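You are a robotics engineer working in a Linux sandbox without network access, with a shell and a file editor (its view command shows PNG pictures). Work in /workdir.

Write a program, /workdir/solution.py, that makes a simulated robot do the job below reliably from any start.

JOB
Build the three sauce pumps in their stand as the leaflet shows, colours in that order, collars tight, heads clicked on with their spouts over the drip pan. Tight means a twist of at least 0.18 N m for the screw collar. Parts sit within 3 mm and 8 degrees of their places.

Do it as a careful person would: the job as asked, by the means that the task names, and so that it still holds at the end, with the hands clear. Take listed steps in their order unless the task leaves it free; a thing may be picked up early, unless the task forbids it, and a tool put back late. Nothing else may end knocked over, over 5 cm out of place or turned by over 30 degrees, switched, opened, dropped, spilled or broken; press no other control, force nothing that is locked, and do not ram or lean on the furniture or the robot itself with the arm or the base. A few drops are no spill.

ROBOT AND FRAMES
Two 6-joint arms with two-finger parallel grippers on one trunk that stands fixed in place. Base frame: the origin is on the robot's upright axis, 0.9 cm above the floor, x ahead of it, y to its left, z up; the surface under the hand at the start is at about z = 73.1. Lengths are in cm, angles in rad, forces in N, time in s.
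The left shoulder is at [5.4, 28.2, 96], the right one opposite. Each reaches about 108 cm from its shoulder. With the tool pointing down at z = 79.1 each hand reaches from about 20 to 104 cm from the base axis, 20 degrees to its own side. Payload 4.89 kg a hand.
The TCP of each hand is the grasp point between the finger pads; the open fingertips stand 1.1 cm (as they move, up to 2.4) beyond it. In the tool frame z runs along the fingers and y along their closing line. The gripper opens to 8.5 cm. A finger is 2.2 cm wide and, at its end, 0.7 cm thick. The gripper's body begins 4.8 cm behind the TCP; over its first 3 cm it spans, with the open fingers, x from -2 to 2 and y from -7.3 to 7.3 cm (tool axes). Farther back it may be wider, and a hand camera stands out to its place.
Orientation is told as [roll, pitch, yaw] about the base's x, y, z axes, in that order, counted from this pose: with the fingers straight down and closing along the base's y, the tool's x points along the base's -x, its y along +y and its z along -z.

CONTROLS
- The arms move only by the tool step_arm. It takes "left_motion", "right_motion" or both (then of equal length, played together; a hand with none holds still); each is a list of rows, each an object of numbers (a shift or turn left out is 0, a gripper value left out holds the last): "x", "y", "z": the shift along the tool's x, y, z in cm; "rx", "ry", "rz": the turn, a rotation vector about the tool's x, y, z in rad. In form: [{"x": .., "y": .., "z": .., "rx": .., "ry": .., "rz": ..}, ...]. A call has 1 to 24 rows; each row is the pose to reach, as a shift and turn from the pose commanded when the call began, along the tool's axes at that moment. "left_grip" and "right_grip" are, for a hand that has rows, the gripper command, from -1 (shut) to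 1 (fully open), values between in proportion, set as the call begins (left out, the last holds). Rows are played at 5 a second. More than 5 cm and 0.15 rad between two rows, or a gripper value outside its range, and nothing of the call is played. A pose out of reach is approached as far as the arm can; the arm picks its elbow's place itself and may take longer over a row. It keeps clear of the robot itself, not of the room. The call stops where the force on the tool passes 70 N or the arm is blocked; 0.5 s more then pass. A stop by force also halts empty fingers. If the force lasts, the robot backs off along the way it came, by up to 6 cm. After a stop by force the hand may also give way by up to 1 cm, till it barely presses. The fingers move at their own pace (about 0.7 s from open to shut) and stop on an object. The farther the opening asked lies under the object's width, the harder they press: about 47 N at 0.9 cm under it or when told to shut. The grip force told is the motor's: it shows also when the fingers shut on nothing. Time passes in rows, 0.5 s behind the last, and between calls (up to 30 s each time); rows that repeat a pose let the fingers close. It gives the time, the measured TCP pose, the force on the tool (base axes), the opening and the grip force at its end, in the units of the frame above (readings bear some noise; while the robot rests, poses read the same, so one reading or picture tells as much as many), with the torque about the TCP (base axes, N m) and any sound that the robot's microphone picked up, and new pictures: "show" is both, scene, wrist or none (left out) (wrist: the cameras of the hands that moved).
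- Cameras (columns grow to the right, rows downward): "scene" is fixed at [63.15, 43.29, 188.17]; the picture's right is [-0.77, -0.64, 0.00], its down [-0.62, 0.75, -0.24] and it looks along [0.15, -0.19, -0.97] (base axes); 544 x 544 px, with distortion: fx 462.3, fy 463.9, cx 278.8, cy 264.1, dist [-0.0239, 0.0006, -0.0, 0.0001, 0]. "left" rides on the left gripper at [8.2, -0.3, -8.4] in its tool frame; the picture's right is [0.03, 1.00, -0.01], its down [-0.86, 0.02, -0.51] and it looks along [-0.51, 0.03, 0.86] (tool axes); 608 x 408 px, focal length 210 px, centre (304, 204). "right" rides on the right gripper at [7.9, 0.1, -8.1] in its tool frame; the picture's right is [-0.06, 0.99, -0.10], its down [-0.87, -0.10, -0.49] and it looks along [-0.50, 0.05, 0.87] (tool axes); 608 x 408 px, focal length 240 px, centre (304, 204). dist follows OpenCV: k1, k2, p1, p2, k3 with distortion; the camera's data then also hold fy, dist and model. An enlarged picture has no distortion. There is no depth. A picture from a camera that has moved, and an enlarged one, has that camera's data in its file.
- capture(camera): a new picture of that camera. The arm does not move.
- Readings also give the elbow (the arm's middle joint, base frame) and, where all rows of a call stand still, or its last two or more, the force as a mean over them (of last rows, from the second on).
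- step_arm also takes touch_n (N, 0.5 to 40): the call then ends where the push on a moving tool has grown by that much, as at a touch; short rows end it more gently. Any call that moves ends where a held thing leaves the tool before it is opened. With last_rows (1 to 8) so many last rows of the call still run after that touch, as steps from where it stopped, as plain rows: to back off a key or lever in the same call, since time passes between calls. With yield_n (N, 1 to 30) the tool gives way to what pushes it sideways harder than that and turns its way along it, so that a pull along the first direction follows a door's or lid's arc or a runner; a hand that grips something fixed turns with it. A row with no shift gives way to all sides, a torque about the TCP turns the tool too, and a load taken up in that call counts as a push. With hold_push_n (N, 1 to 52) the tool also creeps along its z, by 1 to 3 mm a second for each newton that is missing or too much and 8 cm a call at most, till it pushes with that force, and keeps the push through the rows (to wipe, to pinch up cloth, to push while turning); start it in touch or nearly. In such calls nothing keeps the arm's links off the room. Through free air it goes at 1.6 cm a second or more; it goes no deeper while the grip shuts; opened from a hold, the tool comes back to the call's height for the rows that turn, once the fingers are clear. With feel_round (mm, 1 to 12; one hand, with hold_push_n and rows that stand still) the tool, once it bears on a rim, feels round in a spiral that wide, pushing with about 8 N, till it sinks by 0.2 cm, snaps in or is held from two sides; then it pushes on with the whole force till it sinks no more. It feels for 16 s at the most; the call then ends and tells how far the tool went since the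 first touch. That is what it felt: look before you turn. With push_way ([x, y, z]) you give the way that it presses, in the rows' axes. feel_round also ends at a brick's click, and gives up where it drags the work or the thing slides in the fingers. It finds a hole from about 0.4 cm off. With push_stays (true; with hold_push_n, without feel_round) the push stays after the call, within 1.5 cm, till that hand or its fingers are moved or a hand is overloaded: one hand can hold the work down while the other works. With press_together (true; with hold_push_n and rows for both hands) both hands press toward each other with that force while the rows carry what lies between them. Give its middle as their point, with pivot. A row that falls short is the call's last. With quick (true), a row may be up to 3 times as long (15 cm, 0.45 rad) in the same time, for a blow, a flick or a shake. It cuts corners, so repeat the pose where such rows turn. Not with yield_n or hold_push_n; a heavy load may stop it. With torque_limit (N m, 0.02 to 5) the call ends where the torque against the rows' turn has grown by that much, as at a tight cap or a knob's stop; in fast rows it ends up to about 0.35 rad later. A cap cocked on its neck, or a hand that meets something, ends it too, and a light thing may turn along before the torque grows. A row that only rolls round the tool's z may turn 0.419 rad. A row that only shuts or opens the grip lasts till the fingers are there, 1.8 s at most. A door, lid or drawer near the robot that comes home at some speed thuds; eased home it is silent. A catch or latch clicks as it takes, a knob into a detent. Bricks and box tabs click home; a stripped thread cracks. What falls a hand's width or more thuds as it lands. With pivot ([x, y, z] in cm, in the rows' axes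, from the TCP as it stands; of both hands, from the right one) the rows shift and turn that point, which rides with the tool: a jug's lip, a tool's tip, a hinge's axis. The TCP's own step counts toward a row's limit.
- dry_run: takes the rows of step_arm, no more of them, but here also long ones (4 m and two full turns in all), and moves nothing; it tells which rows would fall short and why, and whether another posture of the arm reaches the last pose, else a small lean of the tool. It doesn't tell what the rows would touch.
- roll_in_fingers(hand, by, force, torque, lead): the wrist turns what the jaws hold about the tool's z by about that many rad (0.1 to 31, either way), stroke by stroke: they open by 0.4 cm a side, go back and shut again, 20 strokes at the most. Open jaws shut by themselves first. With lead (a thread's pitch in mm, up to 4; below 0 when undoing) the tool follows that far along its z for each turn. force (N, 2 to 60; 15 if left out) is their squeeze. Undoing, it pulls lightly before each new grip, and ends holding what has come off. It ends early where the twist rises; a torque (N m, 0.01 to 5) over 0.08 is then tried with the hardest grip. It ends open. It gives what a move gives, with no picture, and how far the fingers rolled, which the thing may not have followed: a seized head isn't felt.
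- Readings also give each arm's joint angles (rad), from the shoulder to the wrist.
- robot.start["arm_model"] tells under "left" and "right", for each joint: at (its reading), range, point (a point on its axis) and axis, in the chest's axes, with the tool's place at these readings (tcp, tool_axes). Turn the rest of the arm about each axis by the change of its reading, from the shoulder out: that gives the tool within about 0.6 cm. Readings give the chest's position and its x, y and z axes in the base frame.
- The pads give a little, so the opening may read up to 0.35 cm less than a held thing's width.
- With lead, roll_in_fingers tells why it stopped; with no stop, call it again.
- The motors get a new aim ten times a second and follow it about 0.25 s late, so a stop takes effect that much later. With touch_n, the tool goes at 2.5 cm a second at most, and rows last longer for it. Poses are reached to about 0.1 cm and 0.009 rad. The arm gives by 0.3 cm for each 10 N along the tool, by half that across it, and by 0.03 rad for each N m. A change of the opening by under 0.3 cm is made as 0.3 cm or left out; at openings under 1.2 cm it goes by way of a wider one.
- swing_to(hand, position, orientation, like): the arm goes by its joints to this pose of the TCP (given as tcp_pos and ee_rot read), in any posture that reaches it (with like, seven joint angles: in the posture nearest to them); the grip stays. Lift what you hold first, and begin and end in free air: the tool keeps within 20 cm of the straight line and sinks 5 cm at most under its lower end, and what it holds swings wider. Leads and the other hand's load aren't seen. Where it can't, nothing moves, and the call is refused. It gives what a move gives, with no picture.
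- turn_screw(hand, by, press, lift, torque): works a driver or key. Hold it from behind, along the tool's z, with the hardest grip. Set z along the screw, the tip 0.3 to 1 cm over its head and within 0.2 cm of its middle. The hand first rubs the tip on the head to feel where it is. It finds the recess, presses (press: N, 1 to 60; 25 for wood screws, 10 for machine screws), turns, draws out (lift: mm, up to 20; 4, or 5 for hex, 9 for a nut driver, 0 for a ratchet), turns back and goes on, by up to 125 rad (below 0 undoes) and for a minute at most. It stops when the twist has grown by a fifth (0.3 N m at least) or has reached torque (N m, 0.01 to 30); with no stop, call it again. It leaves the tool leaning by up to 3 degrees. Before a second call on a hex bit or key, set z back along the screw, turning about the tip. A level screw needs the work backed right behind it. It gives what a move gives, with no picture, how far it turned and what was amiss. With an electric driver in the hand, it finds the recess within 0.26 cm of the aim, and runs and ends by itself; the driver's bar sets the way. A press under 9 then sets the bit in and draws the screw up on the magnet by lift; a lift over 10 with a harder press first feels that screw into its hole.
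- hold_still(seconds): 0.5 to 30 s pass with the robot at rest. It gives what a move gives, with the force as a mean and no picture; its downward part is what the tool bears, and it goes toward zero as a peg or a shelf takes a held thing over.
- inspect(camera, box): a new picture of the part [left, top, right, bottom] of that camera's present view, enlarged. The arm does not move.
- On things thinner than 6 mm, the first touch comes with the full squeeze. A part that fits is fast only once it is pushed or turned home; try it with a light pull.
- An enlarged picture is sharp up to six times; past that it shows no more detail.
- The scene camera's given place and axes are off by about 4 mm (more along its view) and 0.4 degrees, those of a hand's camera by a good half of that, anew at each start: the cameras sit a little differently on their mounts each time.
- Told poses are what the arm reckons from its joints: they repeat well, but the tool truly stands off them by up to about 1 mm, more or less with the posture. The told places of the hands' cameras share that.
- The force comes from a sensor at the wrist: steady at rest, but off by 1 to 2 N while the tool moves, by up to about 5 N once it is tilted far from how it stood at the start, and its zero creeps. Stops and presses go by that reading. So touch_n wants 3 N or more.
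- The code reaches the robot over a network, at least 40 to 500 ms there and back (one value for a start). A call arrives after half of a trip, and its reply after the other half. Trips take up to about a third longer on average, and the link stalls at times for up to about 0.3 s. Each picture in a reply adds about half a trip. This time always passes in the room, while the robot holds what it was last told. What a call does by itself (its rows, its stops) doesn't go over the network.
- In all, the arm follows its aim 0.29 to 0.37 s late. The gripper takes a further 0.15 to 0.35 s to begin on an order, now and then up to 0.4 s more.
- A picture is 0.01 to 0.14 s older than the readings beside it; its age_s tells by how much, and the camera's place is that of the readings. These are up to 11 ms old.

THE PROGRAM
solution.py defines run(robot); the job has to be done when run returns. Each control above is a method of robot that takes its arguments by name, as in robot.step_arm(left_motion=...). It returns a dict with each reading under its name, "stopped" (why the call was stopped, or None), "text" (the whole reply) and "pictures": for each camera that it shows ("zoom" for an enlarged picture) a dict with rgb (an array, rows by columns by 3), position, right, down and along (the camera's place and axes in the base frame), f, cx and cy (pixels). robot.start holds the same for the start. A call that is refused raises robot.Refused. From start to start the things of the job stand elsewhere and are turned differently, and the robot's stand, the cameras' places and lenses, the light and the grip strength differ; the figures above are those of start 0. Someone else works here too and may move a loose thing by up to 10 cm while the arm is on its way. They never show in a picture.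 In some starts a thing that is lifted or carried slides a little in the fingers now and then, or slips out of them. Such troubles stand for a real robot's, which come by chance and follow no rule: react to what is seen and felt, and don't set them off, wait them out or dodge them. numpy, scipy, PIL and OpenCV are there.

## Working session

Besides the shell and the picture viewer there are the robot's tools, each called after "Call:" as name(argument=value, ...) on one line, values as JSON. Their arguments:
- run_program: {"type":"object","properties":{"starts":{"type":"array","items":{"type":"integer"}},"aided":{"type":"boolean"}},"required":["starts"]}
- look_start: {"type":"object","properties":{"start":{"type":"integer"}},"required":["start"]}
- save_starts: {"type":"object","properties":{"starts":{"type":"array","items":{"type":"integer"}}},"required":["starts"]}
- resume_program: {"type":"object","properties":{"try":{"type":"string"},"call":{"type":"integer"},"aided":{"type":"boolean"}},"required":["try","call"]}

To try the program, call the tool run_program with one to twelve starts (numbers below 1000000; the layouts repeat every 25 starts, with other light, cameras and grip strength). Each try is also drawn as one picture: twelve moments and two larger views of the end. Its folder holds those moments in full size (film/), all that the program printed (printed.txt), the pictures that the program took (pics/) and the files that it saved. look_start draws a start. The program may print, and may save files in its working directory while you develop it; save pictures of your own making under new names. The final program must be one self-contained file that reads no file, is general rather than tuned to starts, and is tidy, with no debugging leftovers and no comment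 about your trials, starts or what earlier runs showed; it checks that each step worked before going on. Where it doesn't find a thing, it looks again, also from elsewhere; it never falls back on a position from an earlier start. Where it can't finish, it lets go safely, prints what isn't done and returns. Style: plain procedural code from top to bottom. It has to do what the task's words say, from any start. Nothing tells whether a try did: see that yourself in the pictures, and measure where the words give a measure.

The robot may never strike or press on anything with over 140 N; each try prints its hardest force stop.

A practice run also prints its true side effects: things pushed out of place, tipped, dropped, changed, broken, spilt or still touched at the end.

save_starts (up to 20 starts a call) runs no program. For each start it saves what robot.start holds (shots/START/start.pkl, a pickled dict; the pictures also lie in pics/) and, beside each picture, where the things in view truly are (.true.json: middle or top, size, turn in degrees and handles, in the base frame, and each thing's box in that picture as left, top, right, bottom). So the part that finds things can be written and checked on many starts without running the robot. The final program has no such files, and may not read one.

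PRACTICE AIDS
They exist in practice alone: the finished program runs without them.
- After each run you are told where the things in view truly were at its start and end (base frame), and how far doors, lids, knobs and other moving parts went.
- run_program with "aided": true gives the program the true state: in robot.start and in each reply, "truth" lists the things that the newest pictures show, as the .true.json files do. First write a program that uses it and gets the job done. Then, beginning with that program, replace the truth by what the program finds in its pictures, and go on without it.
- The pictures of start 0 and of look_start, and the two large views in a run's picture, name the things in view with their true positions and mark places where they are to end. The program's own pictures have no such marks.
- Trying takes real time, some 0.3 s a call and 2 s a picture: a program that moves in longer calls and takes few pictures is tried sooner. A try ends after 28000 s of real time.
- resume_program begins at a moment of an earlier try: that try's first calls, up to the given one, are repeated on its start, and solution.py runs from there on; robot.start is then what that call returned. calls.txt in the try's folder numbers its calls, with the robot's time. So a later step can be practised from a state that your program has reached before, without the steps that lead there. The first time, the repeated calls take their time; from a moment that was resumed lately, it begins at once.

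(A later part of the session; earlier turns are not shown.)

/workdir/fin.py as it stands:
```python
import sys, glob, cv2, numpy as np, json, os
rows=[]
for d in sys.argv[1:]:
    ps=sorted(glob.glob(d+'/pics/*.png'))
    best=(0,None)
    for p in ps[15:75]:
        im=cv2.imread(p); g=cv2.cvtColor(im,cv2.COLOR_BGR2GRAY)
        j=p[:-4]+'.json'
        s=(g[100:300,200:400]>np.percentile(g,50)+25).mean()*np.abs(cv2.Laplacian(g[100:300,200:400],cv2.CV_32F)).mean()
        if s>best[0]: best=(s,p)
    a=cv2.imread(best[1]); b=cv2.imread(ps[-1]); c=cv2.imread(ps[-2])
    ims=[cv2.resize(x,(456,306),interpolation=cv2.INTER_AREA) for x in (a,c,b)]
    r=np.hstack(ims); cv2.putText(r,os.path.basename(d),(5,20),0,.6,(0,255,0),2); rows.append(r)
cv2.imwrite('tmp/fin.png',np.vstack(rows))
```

View /workdir/tmp/fin.png

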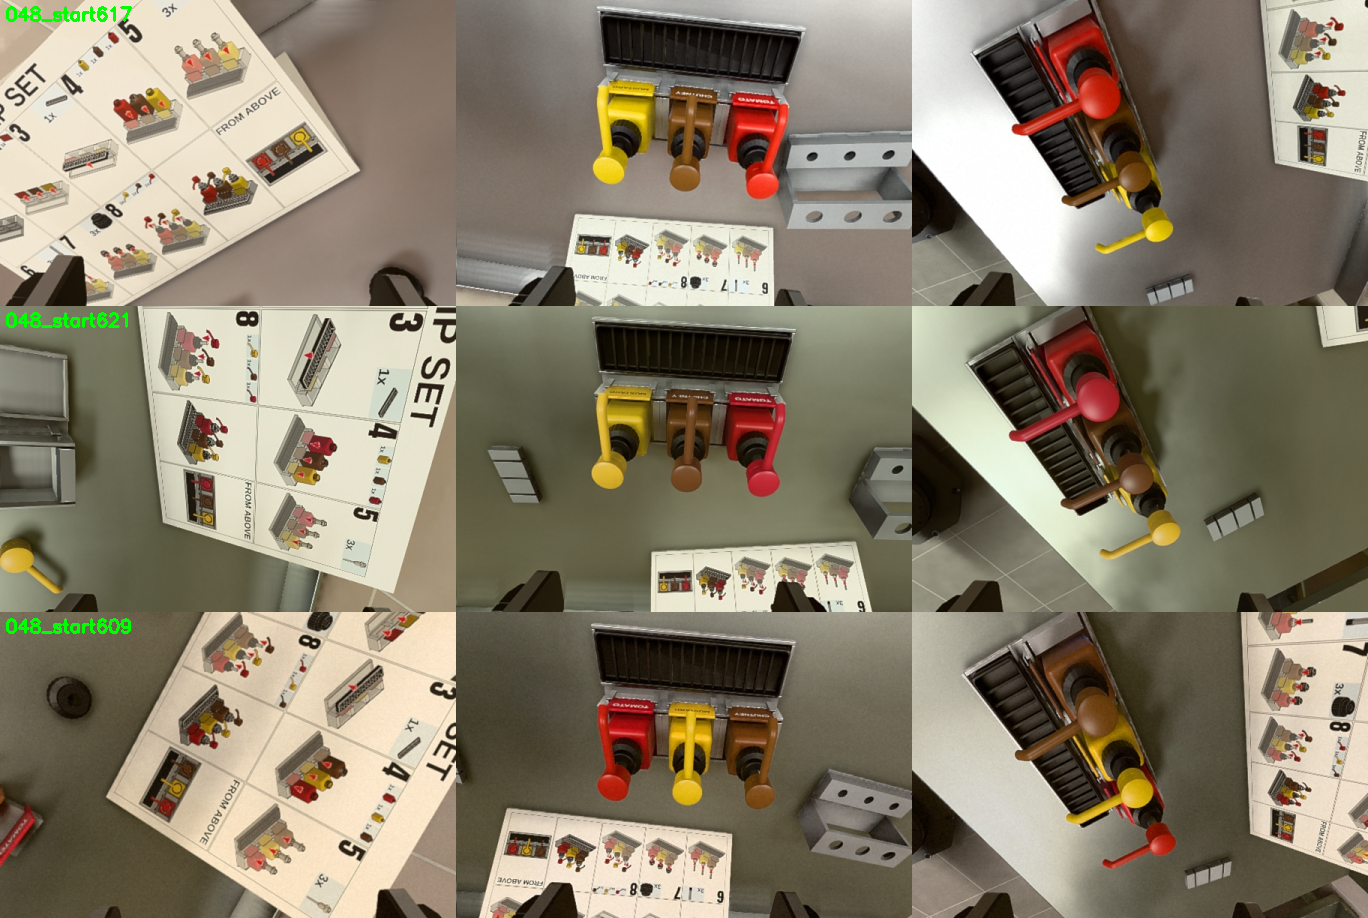

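```bash
cd /workdir && python3 fin.py runs/048_start622 runs/048_start624 runs/048_start607
```

```text
(no output)
```

View /workdir/tmp/fin.png

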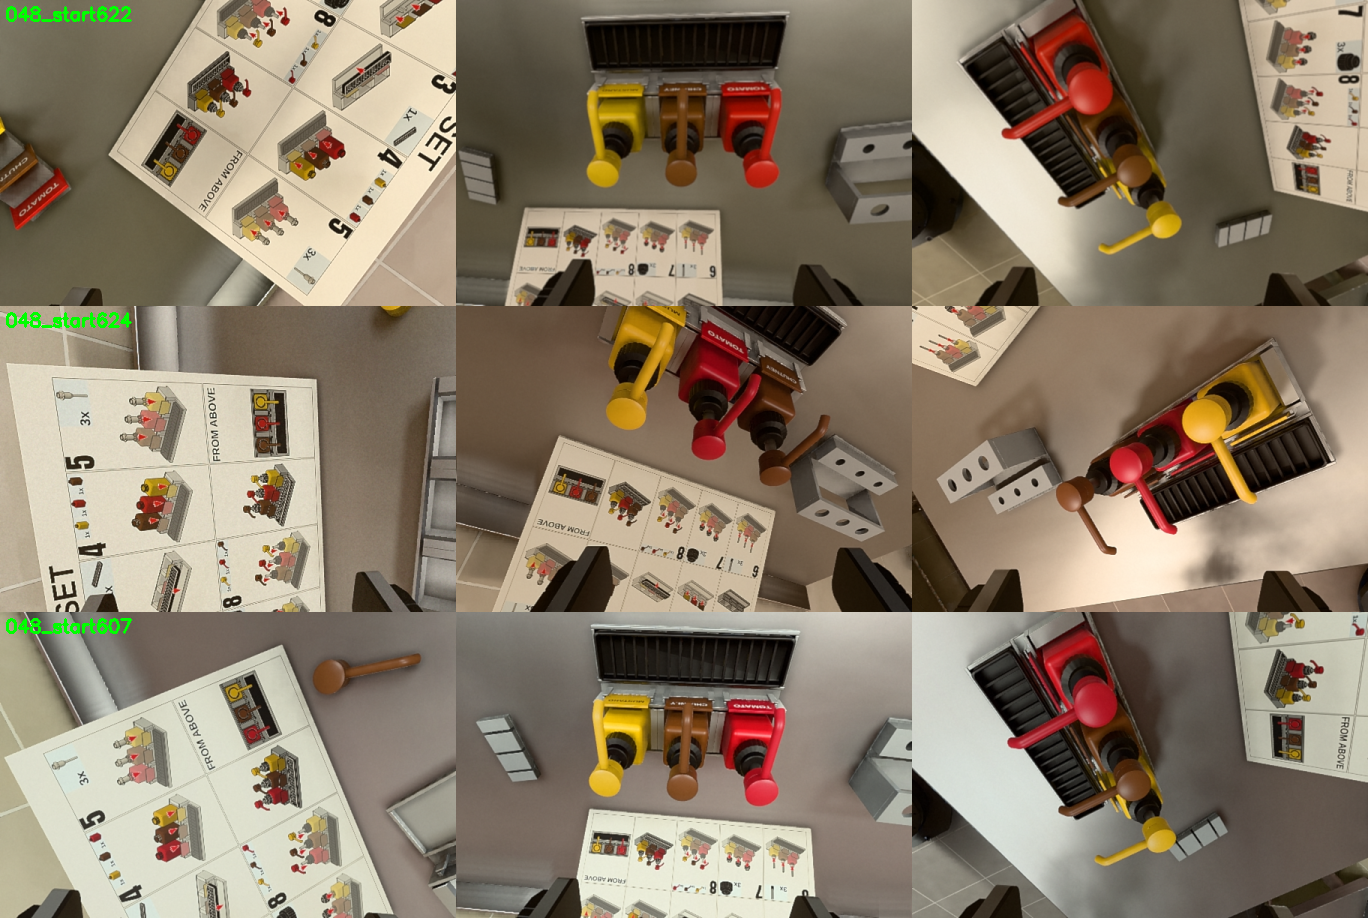

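Call:
run_program(starts=[615,614,600,602,611,616])

```text
start 615: the program ran to its end; ended at 1596 s after 443 calls; force stops 0; side effects: none; picture: runs/049_start615/film.png
truly, at the start (base frame, cm): pump stand middle [82.8, -6.2, 76.6], turned 104.0 degrees; pump bottle middle [107.3, 17.1, 79.4], turned -175.0 degrees; pump barrel middle [79.4, 26.1, 75.2], turned -172.0 degrees; pump plunger middle [87.9, 34.0, 78.2], turned -63.0 degrees; name plate middle [76.4, -38.7, 76.8], turned -73.0 degrees; pump bottle middle [73.5, 48.5, 79.4], turned 10.0 degrees; pump barrel middle [92.0, 9.1, 75.2], turned 55.0 degrees; pump plunger middle [87.1, 29.0, 78.2], turned 149.0 degrees; name plate middle [73.3, -39.6, 76.8], turned -73.0 degrees; pump bottle middle [69.1, 26.1, 79.4], turned -127.0 degrees; pump barrel middle [100.9, 6.9, 75.2], turned -125.0 degrees; pump plunger middle [86.3, 24.0, 78.2], turned 36.0 degrees; name plate middle [70.2, -40.6, 76.8], turned -73.0 degrees; drip pan middle [67.7, -6.1, 75.2], turned -72.0 degrees; screw collar middle [59.5, -2.0, 75.7], turned 120.0 degrees; pump head middle [83.5, -27.0, 75.5], turned 38.0 degrees
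truly, at the end (base frame, cm): pump stand middle [76.0, -1.9, 76.6], turned -90.0 degrees; pump bottle middle [79.4, 5.5, 80.2], turned -180.0 degrees; pump plunger middle [79.3, -9.3, 86.9], turned -81.0 degrees; name plate middle [76.0, 5.6, 78.6], turned -90.0 degrees; pump bottle middle [79.3, -2.0, 80.2], turned -90.0 degrees; pump plunger middle [79.4, -1.9, 86.9], turned 135.0 degrees; name plate middle [75.9, -1.9, 78.6], turned -90.0 degrees; pump bottle middle [79.3, -9.3, 80.2], turned 178.0 degrees; pump plunger middle [79.4, 5.4, 86.9], turned 25.0 degrees; name plate middle [75.8, -9.3, 78.6], turned -90.0 degrees; drip pan middle [71.9, -1.9, 75.9], turned -91.0 degrees; screw collar middle [79.4, 5.5, 85.6], turned 157.0 degrees; pump head middle [76.6, 5.5, 90.5], turned -91.0 degrees; screw collar middle [79.3, -9.3, 85.6], turned 93.0 degrees; pump head middle [76.5, -1.9, 90.4], turned -90.0 degrees; screw collar middle [79.3, -2.0, 85.6], turned -168.0 degrees
The three pumps are built.

start 614: the program ran to its end; ended at 1719 s after 510 calls; force stops 0; side effects: none; picture: runs/049_start614/film.png
truly, at the start (base frame, cm): pump stand middle [92.4, 10.0, 76.3], turned 25.0 degrees; pump bottle middle [78.2, 55.0, 79.3], turned 34.0 degrees; pump barrel middle [102.0, 54.5, 74.8], turned -74.0 degrees; pump plunger middle [86.2, 45.0, 78.0], turned -105.0 degrees; name plate middle [89.9, -13.8, 76.5], turned -70.0 degrees; pump bottle middle [80.5, 31.8, 79.3], turned 84.0 degrees; pump barrel middle [95.0, 25.8, 74.8], turned -43.0 degrees; pump plunger middle [87.4, 39.8, 78.0], turned 36.0 degrees; name plate middle [86.7, -15.0, 76.5], turned -70.0 degrees; pump bottle middle [75.9, 39.3, 79.3], turned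 -5.0 degrees; pump barrel middle [79.3, 20.6, 74.8], turned -150.0 degrees; pump plunger middle [88.6, 34.5, 78.0], turned 160.0 degrees; name plate middle [83.6, -16.6, 76.5], turned -70.0 degrees; drip pan middle [72.6, 8.0, 74.8], turned -102.0 degrees; screw collar middle [72.6, -31.5, 75.3], turned -18.0 degrees; pump head middle [99.2, -14.7, 75.1], turned 29.0 degrees
truly, at the end (base frame, cm): pump stand middle [80.0, 12.0, 76.3], turned -90.0 degrees; pump bottle middle [83.5, 19.9, 80.1], turned -1.0 degrees; pump plunger middle [83.6, 19.9, 87.2], turned -120.0 degrees; name plate middle [79.9, 19.9, 78.4], turned -90.0 degrees; pump bottle middle [83.5, 12.0, 80.1], turned 89.0 degrees; pump plunger middle [83.4, 12.0, 87.2], turned 7.0 degrees; name plate middle [79.9, 12.0, 78.4], turned -90.0 degrees; pump bottle middle [83.6, 4.2, 80.1], turned 2.0 degrees; pump plunger middle [83.6, 4.2, 87.2], turned 134.0 degrees; name plate middle [79.9, 4.1, 78.4], turned -90.0 degrees; drip pan middle [75.5, 12.1, 75.6], turned -90.0 degrees; screw collar middle [83.5, 19.9, 85.9], turned 93.0 degrees; pump head middle [80.5, 19.9, 91.0], turned -90.0 degrees; screw collar middle [83.6, 4.2, 85.9], turned -64.0 degrees; pump head middle [80.3, 12.0, 91.0], turned -90.0 degrees; screw collar middle [83.5, 12.0, 85.9], turned 21.0 degrees
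The three pumps are built.

start 600: the program ran to its end; ended at 1640 s after 458 calls; force stops 0; side effects: none; picture: runs/049_start600/film.png
truly, at the start (base frame, cm): pump stand middle [90.2, 24.9, 75.5], turned 123.0 degrees; pump bottle middle [73.8, 72.5, 78.5], turned 102.0 degrees; pump barrel middle [106.5, 48.8, 74.1], turned 92.0 degrees; pump plunger middle [94.0, 61.5, 77.2], turned 73.0 degrees; name plate middle [95.6, -13.0, 75.7], turned -76.0 degrees; pump bottle middle [72.3, 53.9, 78.5], turned 16.0 degrees; pump barrel middle [79.6, 59.5, 74.1], turned 140.0 degrees; pump plunger middle [91.9, 56.6, 77.2], turned 16.0 degrees; name plate middle [92.5, -14.5, 75.7], turned -75.0 degrees; pump bottle middle [71.8, 40.8, 78.5], turned -34.0 degrees; pump barrel middle [82.5, 45.8, 74.1], turned -178.0 degrees; pump plunger middle [89.8, 51.7, 77.2], turned 37.0 degrees; name plate middle [89.3, -15.4, 75.7], turned -75.0 degrees; drip pan middle [71.1, 23.9, 74.1], turned -93.0 degrees; screw collar middle [64.9, -1.9, 74.6], turned -111.0 degrees; pump head middle [91.1, 5.5, 74.4], turned 80.0 degrees
truly, at the end (base frame, cm): pump stand middle [76.0, 18.0, 75.5], turned -90.0 degrees; pump bottle middle [79.5, 25.7, 79.2], turned 88.0 degrees; name plate middle [76.0, 25.8, 77.6], turned -90.0 degrees; pump bottle middle [79.5, 18.0, 79.2], turned -1.0 degrees; pump plunger middle [79.5, 18.0, 86.3], turned 28.0 degrees; name plate middle [75.9, 18.1, 77.6], turned -90.0 degrees; pump bottle middle [79.5, 10.3, 79.2], turned -1.0 degrees; pump plunger middle [79.5, 25.7, 86.3], turned 52.0 degrees; name plate middle [75.9, 10.4, 77.6], turned -90.0 degrees; drip pan middle [71.7, 18.2, 74.8], turned -90.0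 degrees; screw collar middle [79.5, 25.7, 84.9], turned 151.0 degrees; pump head middle [76.5, 25.7, 90.0], turned -90.0 degrees; screw collar middle [79.5, 18.0, 84.9], turned -108.0 degrees; pump head middle [76.5, 18.0, 90.0], turned -90.0 degrees; screw collar middle [79.5, 10.3, 84.9], turned 79.0 degrees; pump head middle [76.6, 10.4, 90.0], turned -90.0 degrees
The three pumps are built.

start 602: the program ran to its end; ended at 1557 s after 456 calls; force stops 0; side effects: none; picture: runs/049_start602/film.png
truly, at the start (base frame, cm): pump stand middle [92.6, 22.1, 77.3], turned -94.0 degrees; pump bottle middle [81.0, 54.6, 80.2], turned -84.0 degrees; pump barrel middle [98.7, 59.1, 75.8], turned -107.0 degrees; pump plunger middle [89.0, 49.6, 78.9], turned -81.0 degrees; name plate middle [97.7, -26.0, 77.5], turned -119.0 degrees; pump bottle middle [108.0, 38.9, 80.2], turned 127.0 degrees; pump barrel middle [71.1, 47.8, 75.8], turned 89.0 degrees; pump plunger middle [88.6, 44.4, 78.9], turned -17.0 degrees; name plate middle [94.8, -24.4, 77.5], turned -119.0 degrees; pump bottle middle [66.3, 37.2, 80.2], turned 175.0 degrees; pump barrel middle [78.3, 39.5, 75.8], turned -93.0 degrees; pump plunger middle [88.2, 39.2, 78.9], turned -123.0 degrees; name plate middle [91.9, -22.7, 77.5], turned -119.0 degrees; drip pan middle [71.3, 19.9, 75.9], turned 91.0 degrees; screw collar middle [73.6, -20.9, 76.4], turned -36.0 degrees; pump head middle [65.9, -7.4, 76.2], turned 172.0 degrees
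truly, at the end (base frame, cm): pump stand middle [77.9, 17.9, 77.3], turned -90.0 degrees; pump bottle middle [81.4, 25.4, 80.9], turned -91.0 degrees; pump plunger middle [81.4, 10.3, 87.8], turned -103.0 degrees; name plate middle [77.9, 25.5, 79.3], turned -90.0 degrees; pump bottle middle [81.4, 17.8, 80.9], turned 90.0 degrees; pump plunger middle [81.4, 17.8, 87.8], turned -18.0 degrees; name plate middle [77.9, 17.9, 79.3], turned -91.0 degrees; pump bottle middle [81.3, 10.3, 80.9], turned -179.0 degrees; name plate middle [77.8, 10.3, 79.3], turned -90.0 degrees; drip pan middle [73.8, 17.9, 76.6], turned 90.0 degrees; screw collar middle [81.3, 10.3, 86.5], turned 57.0 degrees; pump head middle [78.5, 25.5, 91.5], turned -91.0 degrees; screw collar middle [81.4, 17.8, 86.5], turned 56.0 degrees; pump head middle [78.5, 17.8, 91.4], turned -90.0 degrees; screw collar middle [81.4, 25.4, 86.5], turned -161.0 degrees; pump head middle [78.4, 10.3, 91.4], turned -90.0 degrees
the plate slipped out of the fingers; trying again
The three pumps are built.

start 611: the program ran to its end; ended at 1523 s after 427 calls; force stops 0; side effects: none; picture: runs/049_start611/film.png
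truly, at the start (base frame, cm): pump stand middle [85.3, 5.6, 76.1], turned 47.0 degrees; pump bottle middle [69.0, 64.9, 79.1], turned 96.0 degrees; pump barrel middle [109.6, 41.6, 74.7], turned -26.0 degrees; pump plunger middle [85.6, 46.1, 77.8], turned -127.0 degrees; name plate middle [92.5, -25.4, 76.3], turned -97.0 degrees; pump bottle middle [64.8, 50.6, 79.1], turned -149.0 degrees; pump barrel middle [78.4, 26.0, 74.7], turned -139.0 degrees; pump plunger middle [84.9, 40.9, 77.8], turned 143.0 degrees; name plate middle [95.9, -25.9, 76.3], turned -97.0 degrees; pump bottle middle [66.8, 32.7, 79.1], turned -127.0 degrees; pump barrel middle [77.2, 57.5, 74.7], turned 68.0 degrees; pump plunger middle [84.2, 35.7, 77.8], turned 145.0 degrees; name plate middle [89.2, -24.8, 76.3], turned -98.0 degrees; drip pan middle [65.3, 15.1, 74.7], turned 86.0 degrees; screw collar middle [80.5, -16.1, 75.2], turned -15.0 degrees; pump head middle [87.9, -37.4, 75.0], turned -55.0 degrees
truly, at the end (base frame, cm): pump stand middle [80.1, 4.0, 76.1], turned -90.0 degrees; pump bottle middle [83.6, 11.7, 79.8], turned 89.0 degrees; pump plunger middle [83.5, -3.8, 86.8], turned -172.0 degrees; name plate middle [80.0, 11.7, 78.2], turned -90.0 degrees; pump bottle middle [83.5, 3.9, 79.8], turned 179.0 degrees; pump plunger middle [83.5, 3.9, 86.8], turned 127.0 degrees; name plate middle [80.0, 3.9, 78.2], turned -90.0 degrees; pump bottle middle [83.6, -3.8, 79.8], turned -91.0 degrees; pump plunger middle [83.6, 11.7, 86.8], turned 141.0 degrees; name plate middle [80.0, -3.7, 78.2], turned -90.0 degrees; drip pan middle [75.9, 4.0, 75.5], turned 90.0 degrees; screw collar middle [83.6, -3.8, 85.5], turned -140.0 degrees; pump head middle [80.6, 11.8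, 90.6], turned -91.0 degrees; screw collar middle [83.6, 11.7, 85.5], turned 105.0 degrees; pump head middle [80.5, 3.9, 90.6], turned -90.0 degrees; screw collar middle [83.5, 3.9, 85.5], turned 12.0 degrees
The three pumps are built.

start 616: the program ran to its end; ended at 1660 s after 480 calls; force stops 0; side effects: none; picture: runs/049_start616/film.png
truly, at the start (base frame, cm): pump stand middle [89.7, 26.8, 76.4], turned 106.0 degrees; pump bottle middle [63.8, 30.7, 79.4], turned 175.0 degrees; pump barrel middle [102.4, 62.9, 74.9], turned 106.0 degrees; pump plunger middle [84.4, 58.3, 78.2], turned 175.0 degrees; name plate middle [84.3, -15.0, 76.6], turned -85.0 degrees; pump bottle middle [83.4, 68.2, 79.4], turned 68.0 degrees; pump barrel middle [80.1, 51.1, 74.9], turned -6.0 degrees; pump plunger middle [85.2, 53.0, 78.2], turned -13.0 degrees; name plate middle [80.8, -15.3, 76.6], turned -85.0 degrees; pump bottle middle [73.4, 56.8, 79.4], turned -14.0 degrees; pump barrel middle [99.5, 51.9, 74.9], turned -150.0 degrees; pump plunger middle [86.0, 47.6, 78.2], turned 156.0 degrees; name plate middle [87.7, -14.7, 76.6], turned -85.0 degrees; drip pan middle [68.7, 12.2, 74.9], turned 116.0 degrees; screw collar middle [68.2, -21.2, 75.5], turned -98.0 degrees; pump head middle [80.5, -6.5, 75.3], turned 64.0 degrees
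truly, at the end (base frame, cm): pump stand middle [84.0, 26.0, 76.4], turned -90.0 degrees; pump bottle middle [87.6, 33.9, 80.2], turned -179.0 degrees; pump plunger middle [87.5, 18.0, 87.4], turned -35.0 degrees; name plate middle [83.9, 33.9, 78.6], turned -90.0 degrees; pump bottle middle [87.5, 25.9, 80.2], turned -1.0 degrees; pump plunger middle [87.5, 25.9, 87.4], turned 159.0 degrees; name plate middle [83.9, 26.0, 78.6], turned -90.0 degrees; pump bottle middle [87.5, 18.0, 80.2], turned -1.0 degrees; name plate middle [83.9, 18.2, 78.6], turned -91.0 degrees; drip pan middle [79.7, 26.0, 75.7], turned 90.0 degrees; screw collar middle [87.6, 33.9, 86.1], turned 151.0 degrees; pump head middle [84.5, 33.9, 91.2], turned -91.0 degrees; screw collar middle [87.5, 25.9, 86.1], turned -136.0 degrees; pump head middle [84.4, 25.9, 91.2], turned -90.0 degrees; screw collar middle [87.5, 18.0, 86.1], turned -142.0 degrees; pump head middle [84.4, 18.1, 91.3], turned -91.0 degrees
the head is not where it was seen; trying again
The three pumps are built.
```

```bash
cd /workdir && python3 fin.py runs/049_start615 runs/049_start614 runs/049_start600 && cp tmp/fin.png tmp/fin_a.png && python3 fin.py runs/049_start602 runs/049_start611 runs/049_start616 && cp tmp/fin.png tmp/fin_b.png
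```

```text
(no output)
```

View /workdir/tmp/fin_a.png

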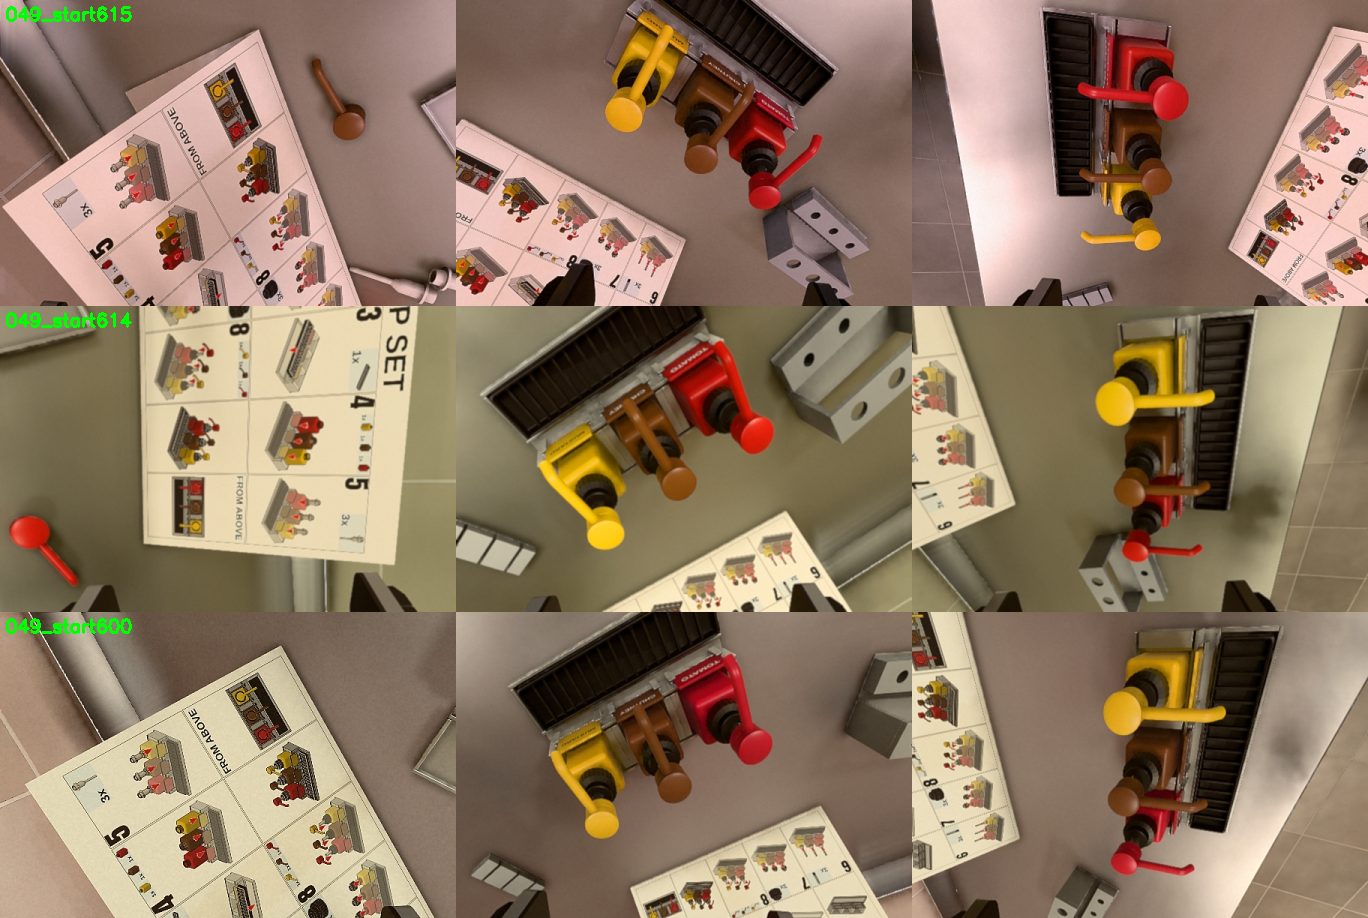

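View /workdir/tmp/fin_b.png

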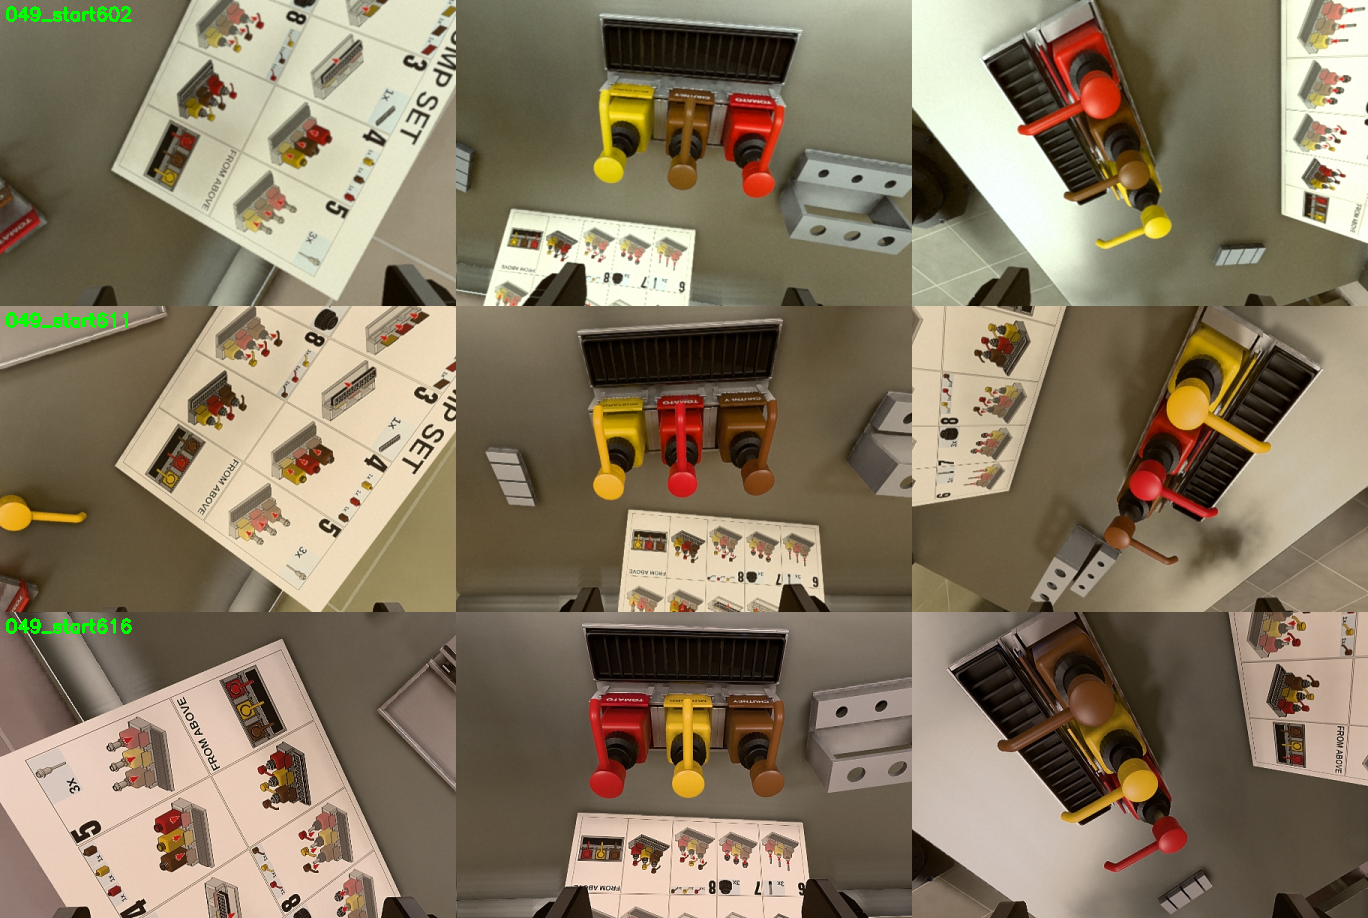

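```bash
cd /workdir && md5sum solution.py old/final_v4.py && ls runs/049_start616 && grep -n -i "roll_in" runs/049_start616/calls.txt | head -12; for r in runs/048_* runs/049_*; do echo "$r: $(tr '\n' '|' < $r/printed.txt)"; done; n=$(grep -n "^def screw_on" solution.py | cut -d: -f1); sed -n "$((n-5)),\$p" solution.py
```

```text
b34ae6faed3ccb86416814233e47017b  solution.py
b34ae6faed3ccb86416814233e47017b  old/final_v4.py
calls.txt
film
film.png
pics
printed.txt
solution.py
336:336 1122.5 s roll_in_fingers
352:352 1233.0 s roll_in_fingers
368:368 1341.5 s roll_in_fingers
runs/048_start607: the barrel is not where it was seen; trying again|The three pumps are built.|
runs/048_start609: a plate is not home; trying again|the plate is not where it was seen; trying again|The three pumps are built.|
runs/048_start617: the head is not where it was seen; trying again|The three pumps are built.|
runs/048_start621: The three pumps are built.|
runs/048_start622: the barrel slipped out of the fingers; trying again|The three pumps are built.|
runs/048_start624: The three pumps are built.|
runs/049_start600: The three pumps are built.|
runs/049_start602: the plate slipped out of the fingers; trying again|The three pumps are built.|
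runs/049_start611: The three pumps are built.|
runs/049_start614: The three pumps are built.|
runs/049_start615: The three pumps are built.|
runs/049_start616: the head is not where it was seen; trying again|The three pumps are built.|
        if "stopped:" in hand.reply["text"]:
            break
    return PITCH * turned / math.tau


def screw_on(world, hand):
    """Take the collar anew along its axis and turn it tight; back it off if it jams too high."""
    collar, hand.load = hand.load, None
    seat, height = place_of(world, collar), height_of(world, collar)
    heading = yaw_of(hand.tool @ spin(z=math.pi / 2)) - math.pi / 2
    tool = shift(*seat[:3, 3]) @ spin(z=heading) @ DOWN
    for _ in range(3):
        set_opening(hand, hand.width + 0.8)
        move(hand, shift(z=height + 0.4 + fingertip(hand.width)) @ tool, 0.5)
        sunk = twirl(hand, 20, torque=TWIST)
        if sunk > min(height, THREAD) - 0.4 and "torque asked" in hand.reply["text"]:
            place(collar, seat)
            return True
        twirl(hand, -8)
    return False


def drive_home(world, hand):
    """Push the held part in till it sinks no more or clicks, screw a collar tight, and let go."""
    part, clicks = hand.load, hand.clicks
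    if part.kind == "pan":
        push(hand, 4, sway=0.3)
    for force in STEPS[part.kind][4][:1 if part.kind == "head" and part.fast else None]:
        for _ in range(6):
            before = height_of(world, part)
            push(hand, force)
            sinking = -0.5 < height_of(world, part) < before - 0.12
            if hand.clicks > clicks or not sinking:
                break
        if hand.clicks > clicks or (part.kind != "head" and height_of(world, part) < 0.2):
            break
    if part.kind == "collar":
        part.fast = screw_on(world, hand)
    else:
        part.fast = part.fast or part.kind != "head" or hand.clicks > clicks
    release(hand)


def has_entered(world, part):
    """Whether a part stands straight in or on its counterpart."""
    off = inverse(place_of(world, part)) @ part.pose
    return (length(off[:2, 3]) < 0.4 and off[2, 2] > 0.99
            and -0.5 < off[2, 3] < STEPS[part.kind][2] * world.scale - 0.2)


def put_in(world, hand, goal):
    """Start a part into its counterpart, feeling for the opening if need be, and drive it home."""
    part = hand.load
    depth = STEPS[part.kind][2] * world.scale
    entered = {"pan": depth + 0.4, "plunger": depth - 0.4, "collar": THREAD + 0.5,
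               "head": depth - 0.3}.get(part.kind, 0.5)
    if has_entered(world, part):
        straight = shift(z=height_of(world, part)) @ place_of(world, part)
        move(hand, straight @ inverse(hand.hold), touch_n=15)
        return drive_home(world, hand)
    lift(world, hand)
    for attempt in range(3):
        lower_in(world, hand, line_up(world, hand, goal))
        if height_of(world, part) > entered and part.kind != "plate":
            push(hand, min(STEPS[part.kind][4][0], 14))
        if entered < height_of(world, part) < depth + 0.45:
            push(hand, min(STEPS[part.kind][4][0], 14), feel_round=2 + attempt)
        missed = height_of(world, part) < -0.5 and part.kind != "pan"
        if height_of(world, part) < entered and not missed:
            return drive_home(world, hand)
        move(hand, shift(z=depth + 2 - height_of(world, part)) @ hand.aim, 0.5)
    raise Mishap(f"the {part.kind} does not go in")


def can_screw(hand, seats, stretch):
    """Whether a hand can stand straight over these seats of a collar with no more stretch."""
    return posture(hand, shift(z=9) @ seats @ DOWN).stretch < stretch


def build_in(world, part):
    for _ in range(ATTEMPTS):
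        goals = alike_poses(part, place_of(world, part))
        hand_costs = [[0 if part.kind != "collar" or can_screw(hand, goals[0], 80.4) else np.inf]
                      for hand in world.hands]
        if advance(world, part, goals, hand_costs, put_in):
            return
    raise RuntimeError(f"a {part.kind} could not be put in")


def misplaced(world, parts):
    """Look at the stand from several sides; give the parts that are not at their places."""
    point = np.mean([apply(place_of(world, part), part.shape.corners.max(axis=0) * UP)
                     for part in parts], axis=0)
    pictures = looks(world, point, 13, slants=(0.6, 0.8))
    wrong = []
    for part in parts:
        detach(world, part)
        last, seat = part.pose, place_of(world, part)
        place(part, seat)
        faint = part.kind in ("plunger", "collar")
        seen = refit(part, pictures, world.things, SEATED) > (0.3 if faint else 0.4)
        off = inverse(seat) @ part.pose
        if (seen and length(off[:2, 3]) < 0.4
                and abs(off[2, 3]) < (0.32 if part.kind == "pan" else 0.23)
                and length(turn_of(off)) < (0.06 if part.kind == "head" else 0.1)):
            keep_level(part, seat)
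            holder_of(world, part).parts.append(part)
        else:
            place(part, part.pose if seen else last)
            wrong.append(part)
    return wrong


# ----------------------------------------------------------------------------
# The job
# ----------------------------------------------------------------------------

def building_site(world):
    """Where the stand should be, so that the fewest things need to be moved twice."""
    stand = stand_of(world)
    sites = np.array([shift(x, y, world.table) @ spin(z=-math.pi / 2)
                      for x in range(60, 90, 2) for y in range(-16, 40, 2)])
    margin = np.array([inside_table(world, apply(site, stand.shape.corners)[:, :2]).min()
                       for site in sites])
    sites, costs = sites[margin > -1], 2 * ramp(margin[margin > -1], 12, -1) ** 2
    half = stand.shape.corners[:, :2].max(axis=0)
    for number, thing in enumerate(without(world.things, stand)):
        offsets = (footprint(thing) - sites[:, None, :2, 3]) @ sites[:, :2, :2]
        room = (np.abs(offsets) - half).max(axis=2).min(axis=1)
        price = 1 if thing.kind in LYING_ABOUT else 30
        costs += price * (room < 3) + 0.5 * ramp(room, 9, 3)
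        if thing.kind in STEPS and thing.kind != "barrel":
            pump = world.order.index(thing.colour) if thing.colour else number % 3
            seats = sites @ shift(POCKETS[pump], *STEPS[thing.kind][:2])
            goals = shift(z=STEPS[thing.kind][2] - 3) @ seats[:, None] @ turns(
                KINDS[thing.kind][2] or 4)
            grips = grips_of(thing, MAKESHIFT)
            ways = (grip_costs(world, grips, goals.reshape(-1, 4, 4))
                    + grip_costs(world, grips, [thing.pose])).min(axis=2)
            ways = ways.reshape(len(sites), -1, 2).min(axis=1)
            if thing.kind == "collar":
                able = np.transpose([can_screw(hand, seats, 79) for hand in world.hands])
                ways, costs = np.where(able, ways, np.inf), costs + 100 * ~able.any(axis=1)
            costs += np.minimum(ways.min(axis=1) / EXTRA_MOVE, price) * (room >= 3)
    return sites[np.argmin(costs)]


def lay_down_leaners(world, ground):
    """Put on the table, off a piece of ground, each barrel that leans on what is to be moved."""
    props = [thing for thing in world.things if thing.kind in ("stand", "plate", "pan", "bottle")]
    for barrel in all_of(world, "barrel"):
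        raised = middle_of(barrel)[2] > world.table + 1.8
        if raised and any(depths_in(barrel, prop).max() > -0.3 for prop in props):
            spots, costs = free_poses(world, barrel, [ground])
            if plan_move(world, barrel, spots, costs):
                carry(world, barrel, spots, costs)


def clear_ground(world, thing, pose, shunned=()):
    """Move away what lies where a thing is to stand; small parts in turn make way for the pan."""
    grounds = [*shunned, footprint(thing, pose)]
    for other in without(world.things, thing, stand_of(world)):
        if cKDTree(grounds[-1]).query(footprint(other))[0].min() < 2.5:
            spots, costs = free_poses(world, other, grounds)
            if other.kind == "pan" and not plan_move(world, other, spots):
                large = without(world.things, *all_of(world, "head"), *all_of(world, "collar"))
                spots, costs = free_poses(among(world, large), other, grounds)
                for best in np.argsort(costs.ravel())[:1]:
                    clear_ground(world, other, spots[best], grounds)
                spots, costs = free_poses(world, other, grounds)
            carry(world, other, spots, costs)


def set_stand(world):
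    """Clear a site that the arms reach, set the stand there and measure it."""
    stand, site = stand_of(world), building_site(world)
    lay_down_leaners(world, footprint(stand, site))
    clear_ground(world, stand, site)
    carry(world, stand, site[None])
    for hand in world.hands[::-1]:
        calibrate(world, hand, stand)


def next_part(world, kind, pump):
    """The part of a kind for a pump: that of its colour, or the one that is easiest to take."""
    def difficulty(part):
        tree = obstacles(without(world.things, part))
        return grip_costs(world, grips_of(part, MAKESHIFT), [part.pose], tree).min()

    return min((part for part in all_of(world, kind)
                if part.pump is None and part.colour in (None, world.order[pump])), key=difficulty)


def do_step(world, kind):
    """Build in those parts of a kind that are missing; put right those that don't sit well."""
    for pump in (1,) if kind == "pan" else (0, 1, 2):
        if all(part.pump != pump for part in all_of(world, kind)):
            part = next_part(world, kind, pump)
            part.pump = pump
            build_in(world, part)
    for _ in range(4):
        parts = all_of(world, kind)
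        wrong = misplaced(world, parts)
        wrong += [part for part in without(parts, *wrong) if not part.fast]
        if not wrong:
            return
        print(f"a {kind} is not home; trying again")
        find_again(world, stand_of(world))
        for part in wrong:
            find_again(world, part)
            build_in(world, part)
    raise RuntimeError(f"a {kind} is not home")


def new_world(robot):
    hands = []
    for name, side in (("left", 1), ("right", -1)):
        hand = SimpleNamespace(robot=robot, name=name, side=side, load=None, clicks=0)
        note(hand, robot.start)
        shot = robot.capture(camera=name)["pictures"][name]
        axes = Rotation.from_matrix(np.transpose([shot["right"], shot["down"], shot["along"]]))
        hand.aim = hand.tool
        hand.mount = inverse(hand.tool) @ frame(axes.as_matrix(), shot["position"])
        hand.lens = make_picture(hand, shot)
        hands.append(hand)
    return SimpleNamespace(hands=hands, things=[], table=None, scale=0.96, border=None)


def clear_hands(world):
    """Put down what a hand still holds, and take both hands away from the work."""
    for hand in world.hands:
        if hand.load:
            give_up_load(world, hand)
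    for hand in world.hands:
        take_turn(world, hand)


def prepare(world):
    world.things = []
    survey(world)
    world.border = table_border(world)
    world.order = read_leaflet(world)


def finish_off(world):
    """Put back the rack if it had to be moved, and check once more the parts that can shift."""
    for rack in all_of(world, "rack"):
        if rack.home is not None:
            carry(world, rack, rack.home[None])
            rack.home = None
    for kind in ("pan", "head"):
        do_step(world, kind)


def persist(world, action, *details):
    """Do a stage of the job; if it fails, clear the hands and take it up again."""
    for _ in range(3):
        try:
            action(world, *details)
            return True
        except (RuntimeError, ValueError, cv2.error, world.hands[0].robot.Refused) as trouble:
            print(*trouble.args[:1])
        if action is not clear_hands:
            persist(world, clear_hands)
    return False


def run(robot):
    world = new_world(robot)
    stages = [("finding the parts", prepare), ("setting up the stand", set_stand)]
    stages += [(f"the step with the {kind}", do_step, kind) for kind in STEPS]
    stages += [("the last check", finish_off), ("clearing the hands", clear_hands)]
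    while stages and persist(world, *stages[0][1:]):
        stages.pop(0)
    if stages:
        print("Not done:", "; ".join(stage[0] for stage in stages))
    else:
        print("The three pumps are built.")
```

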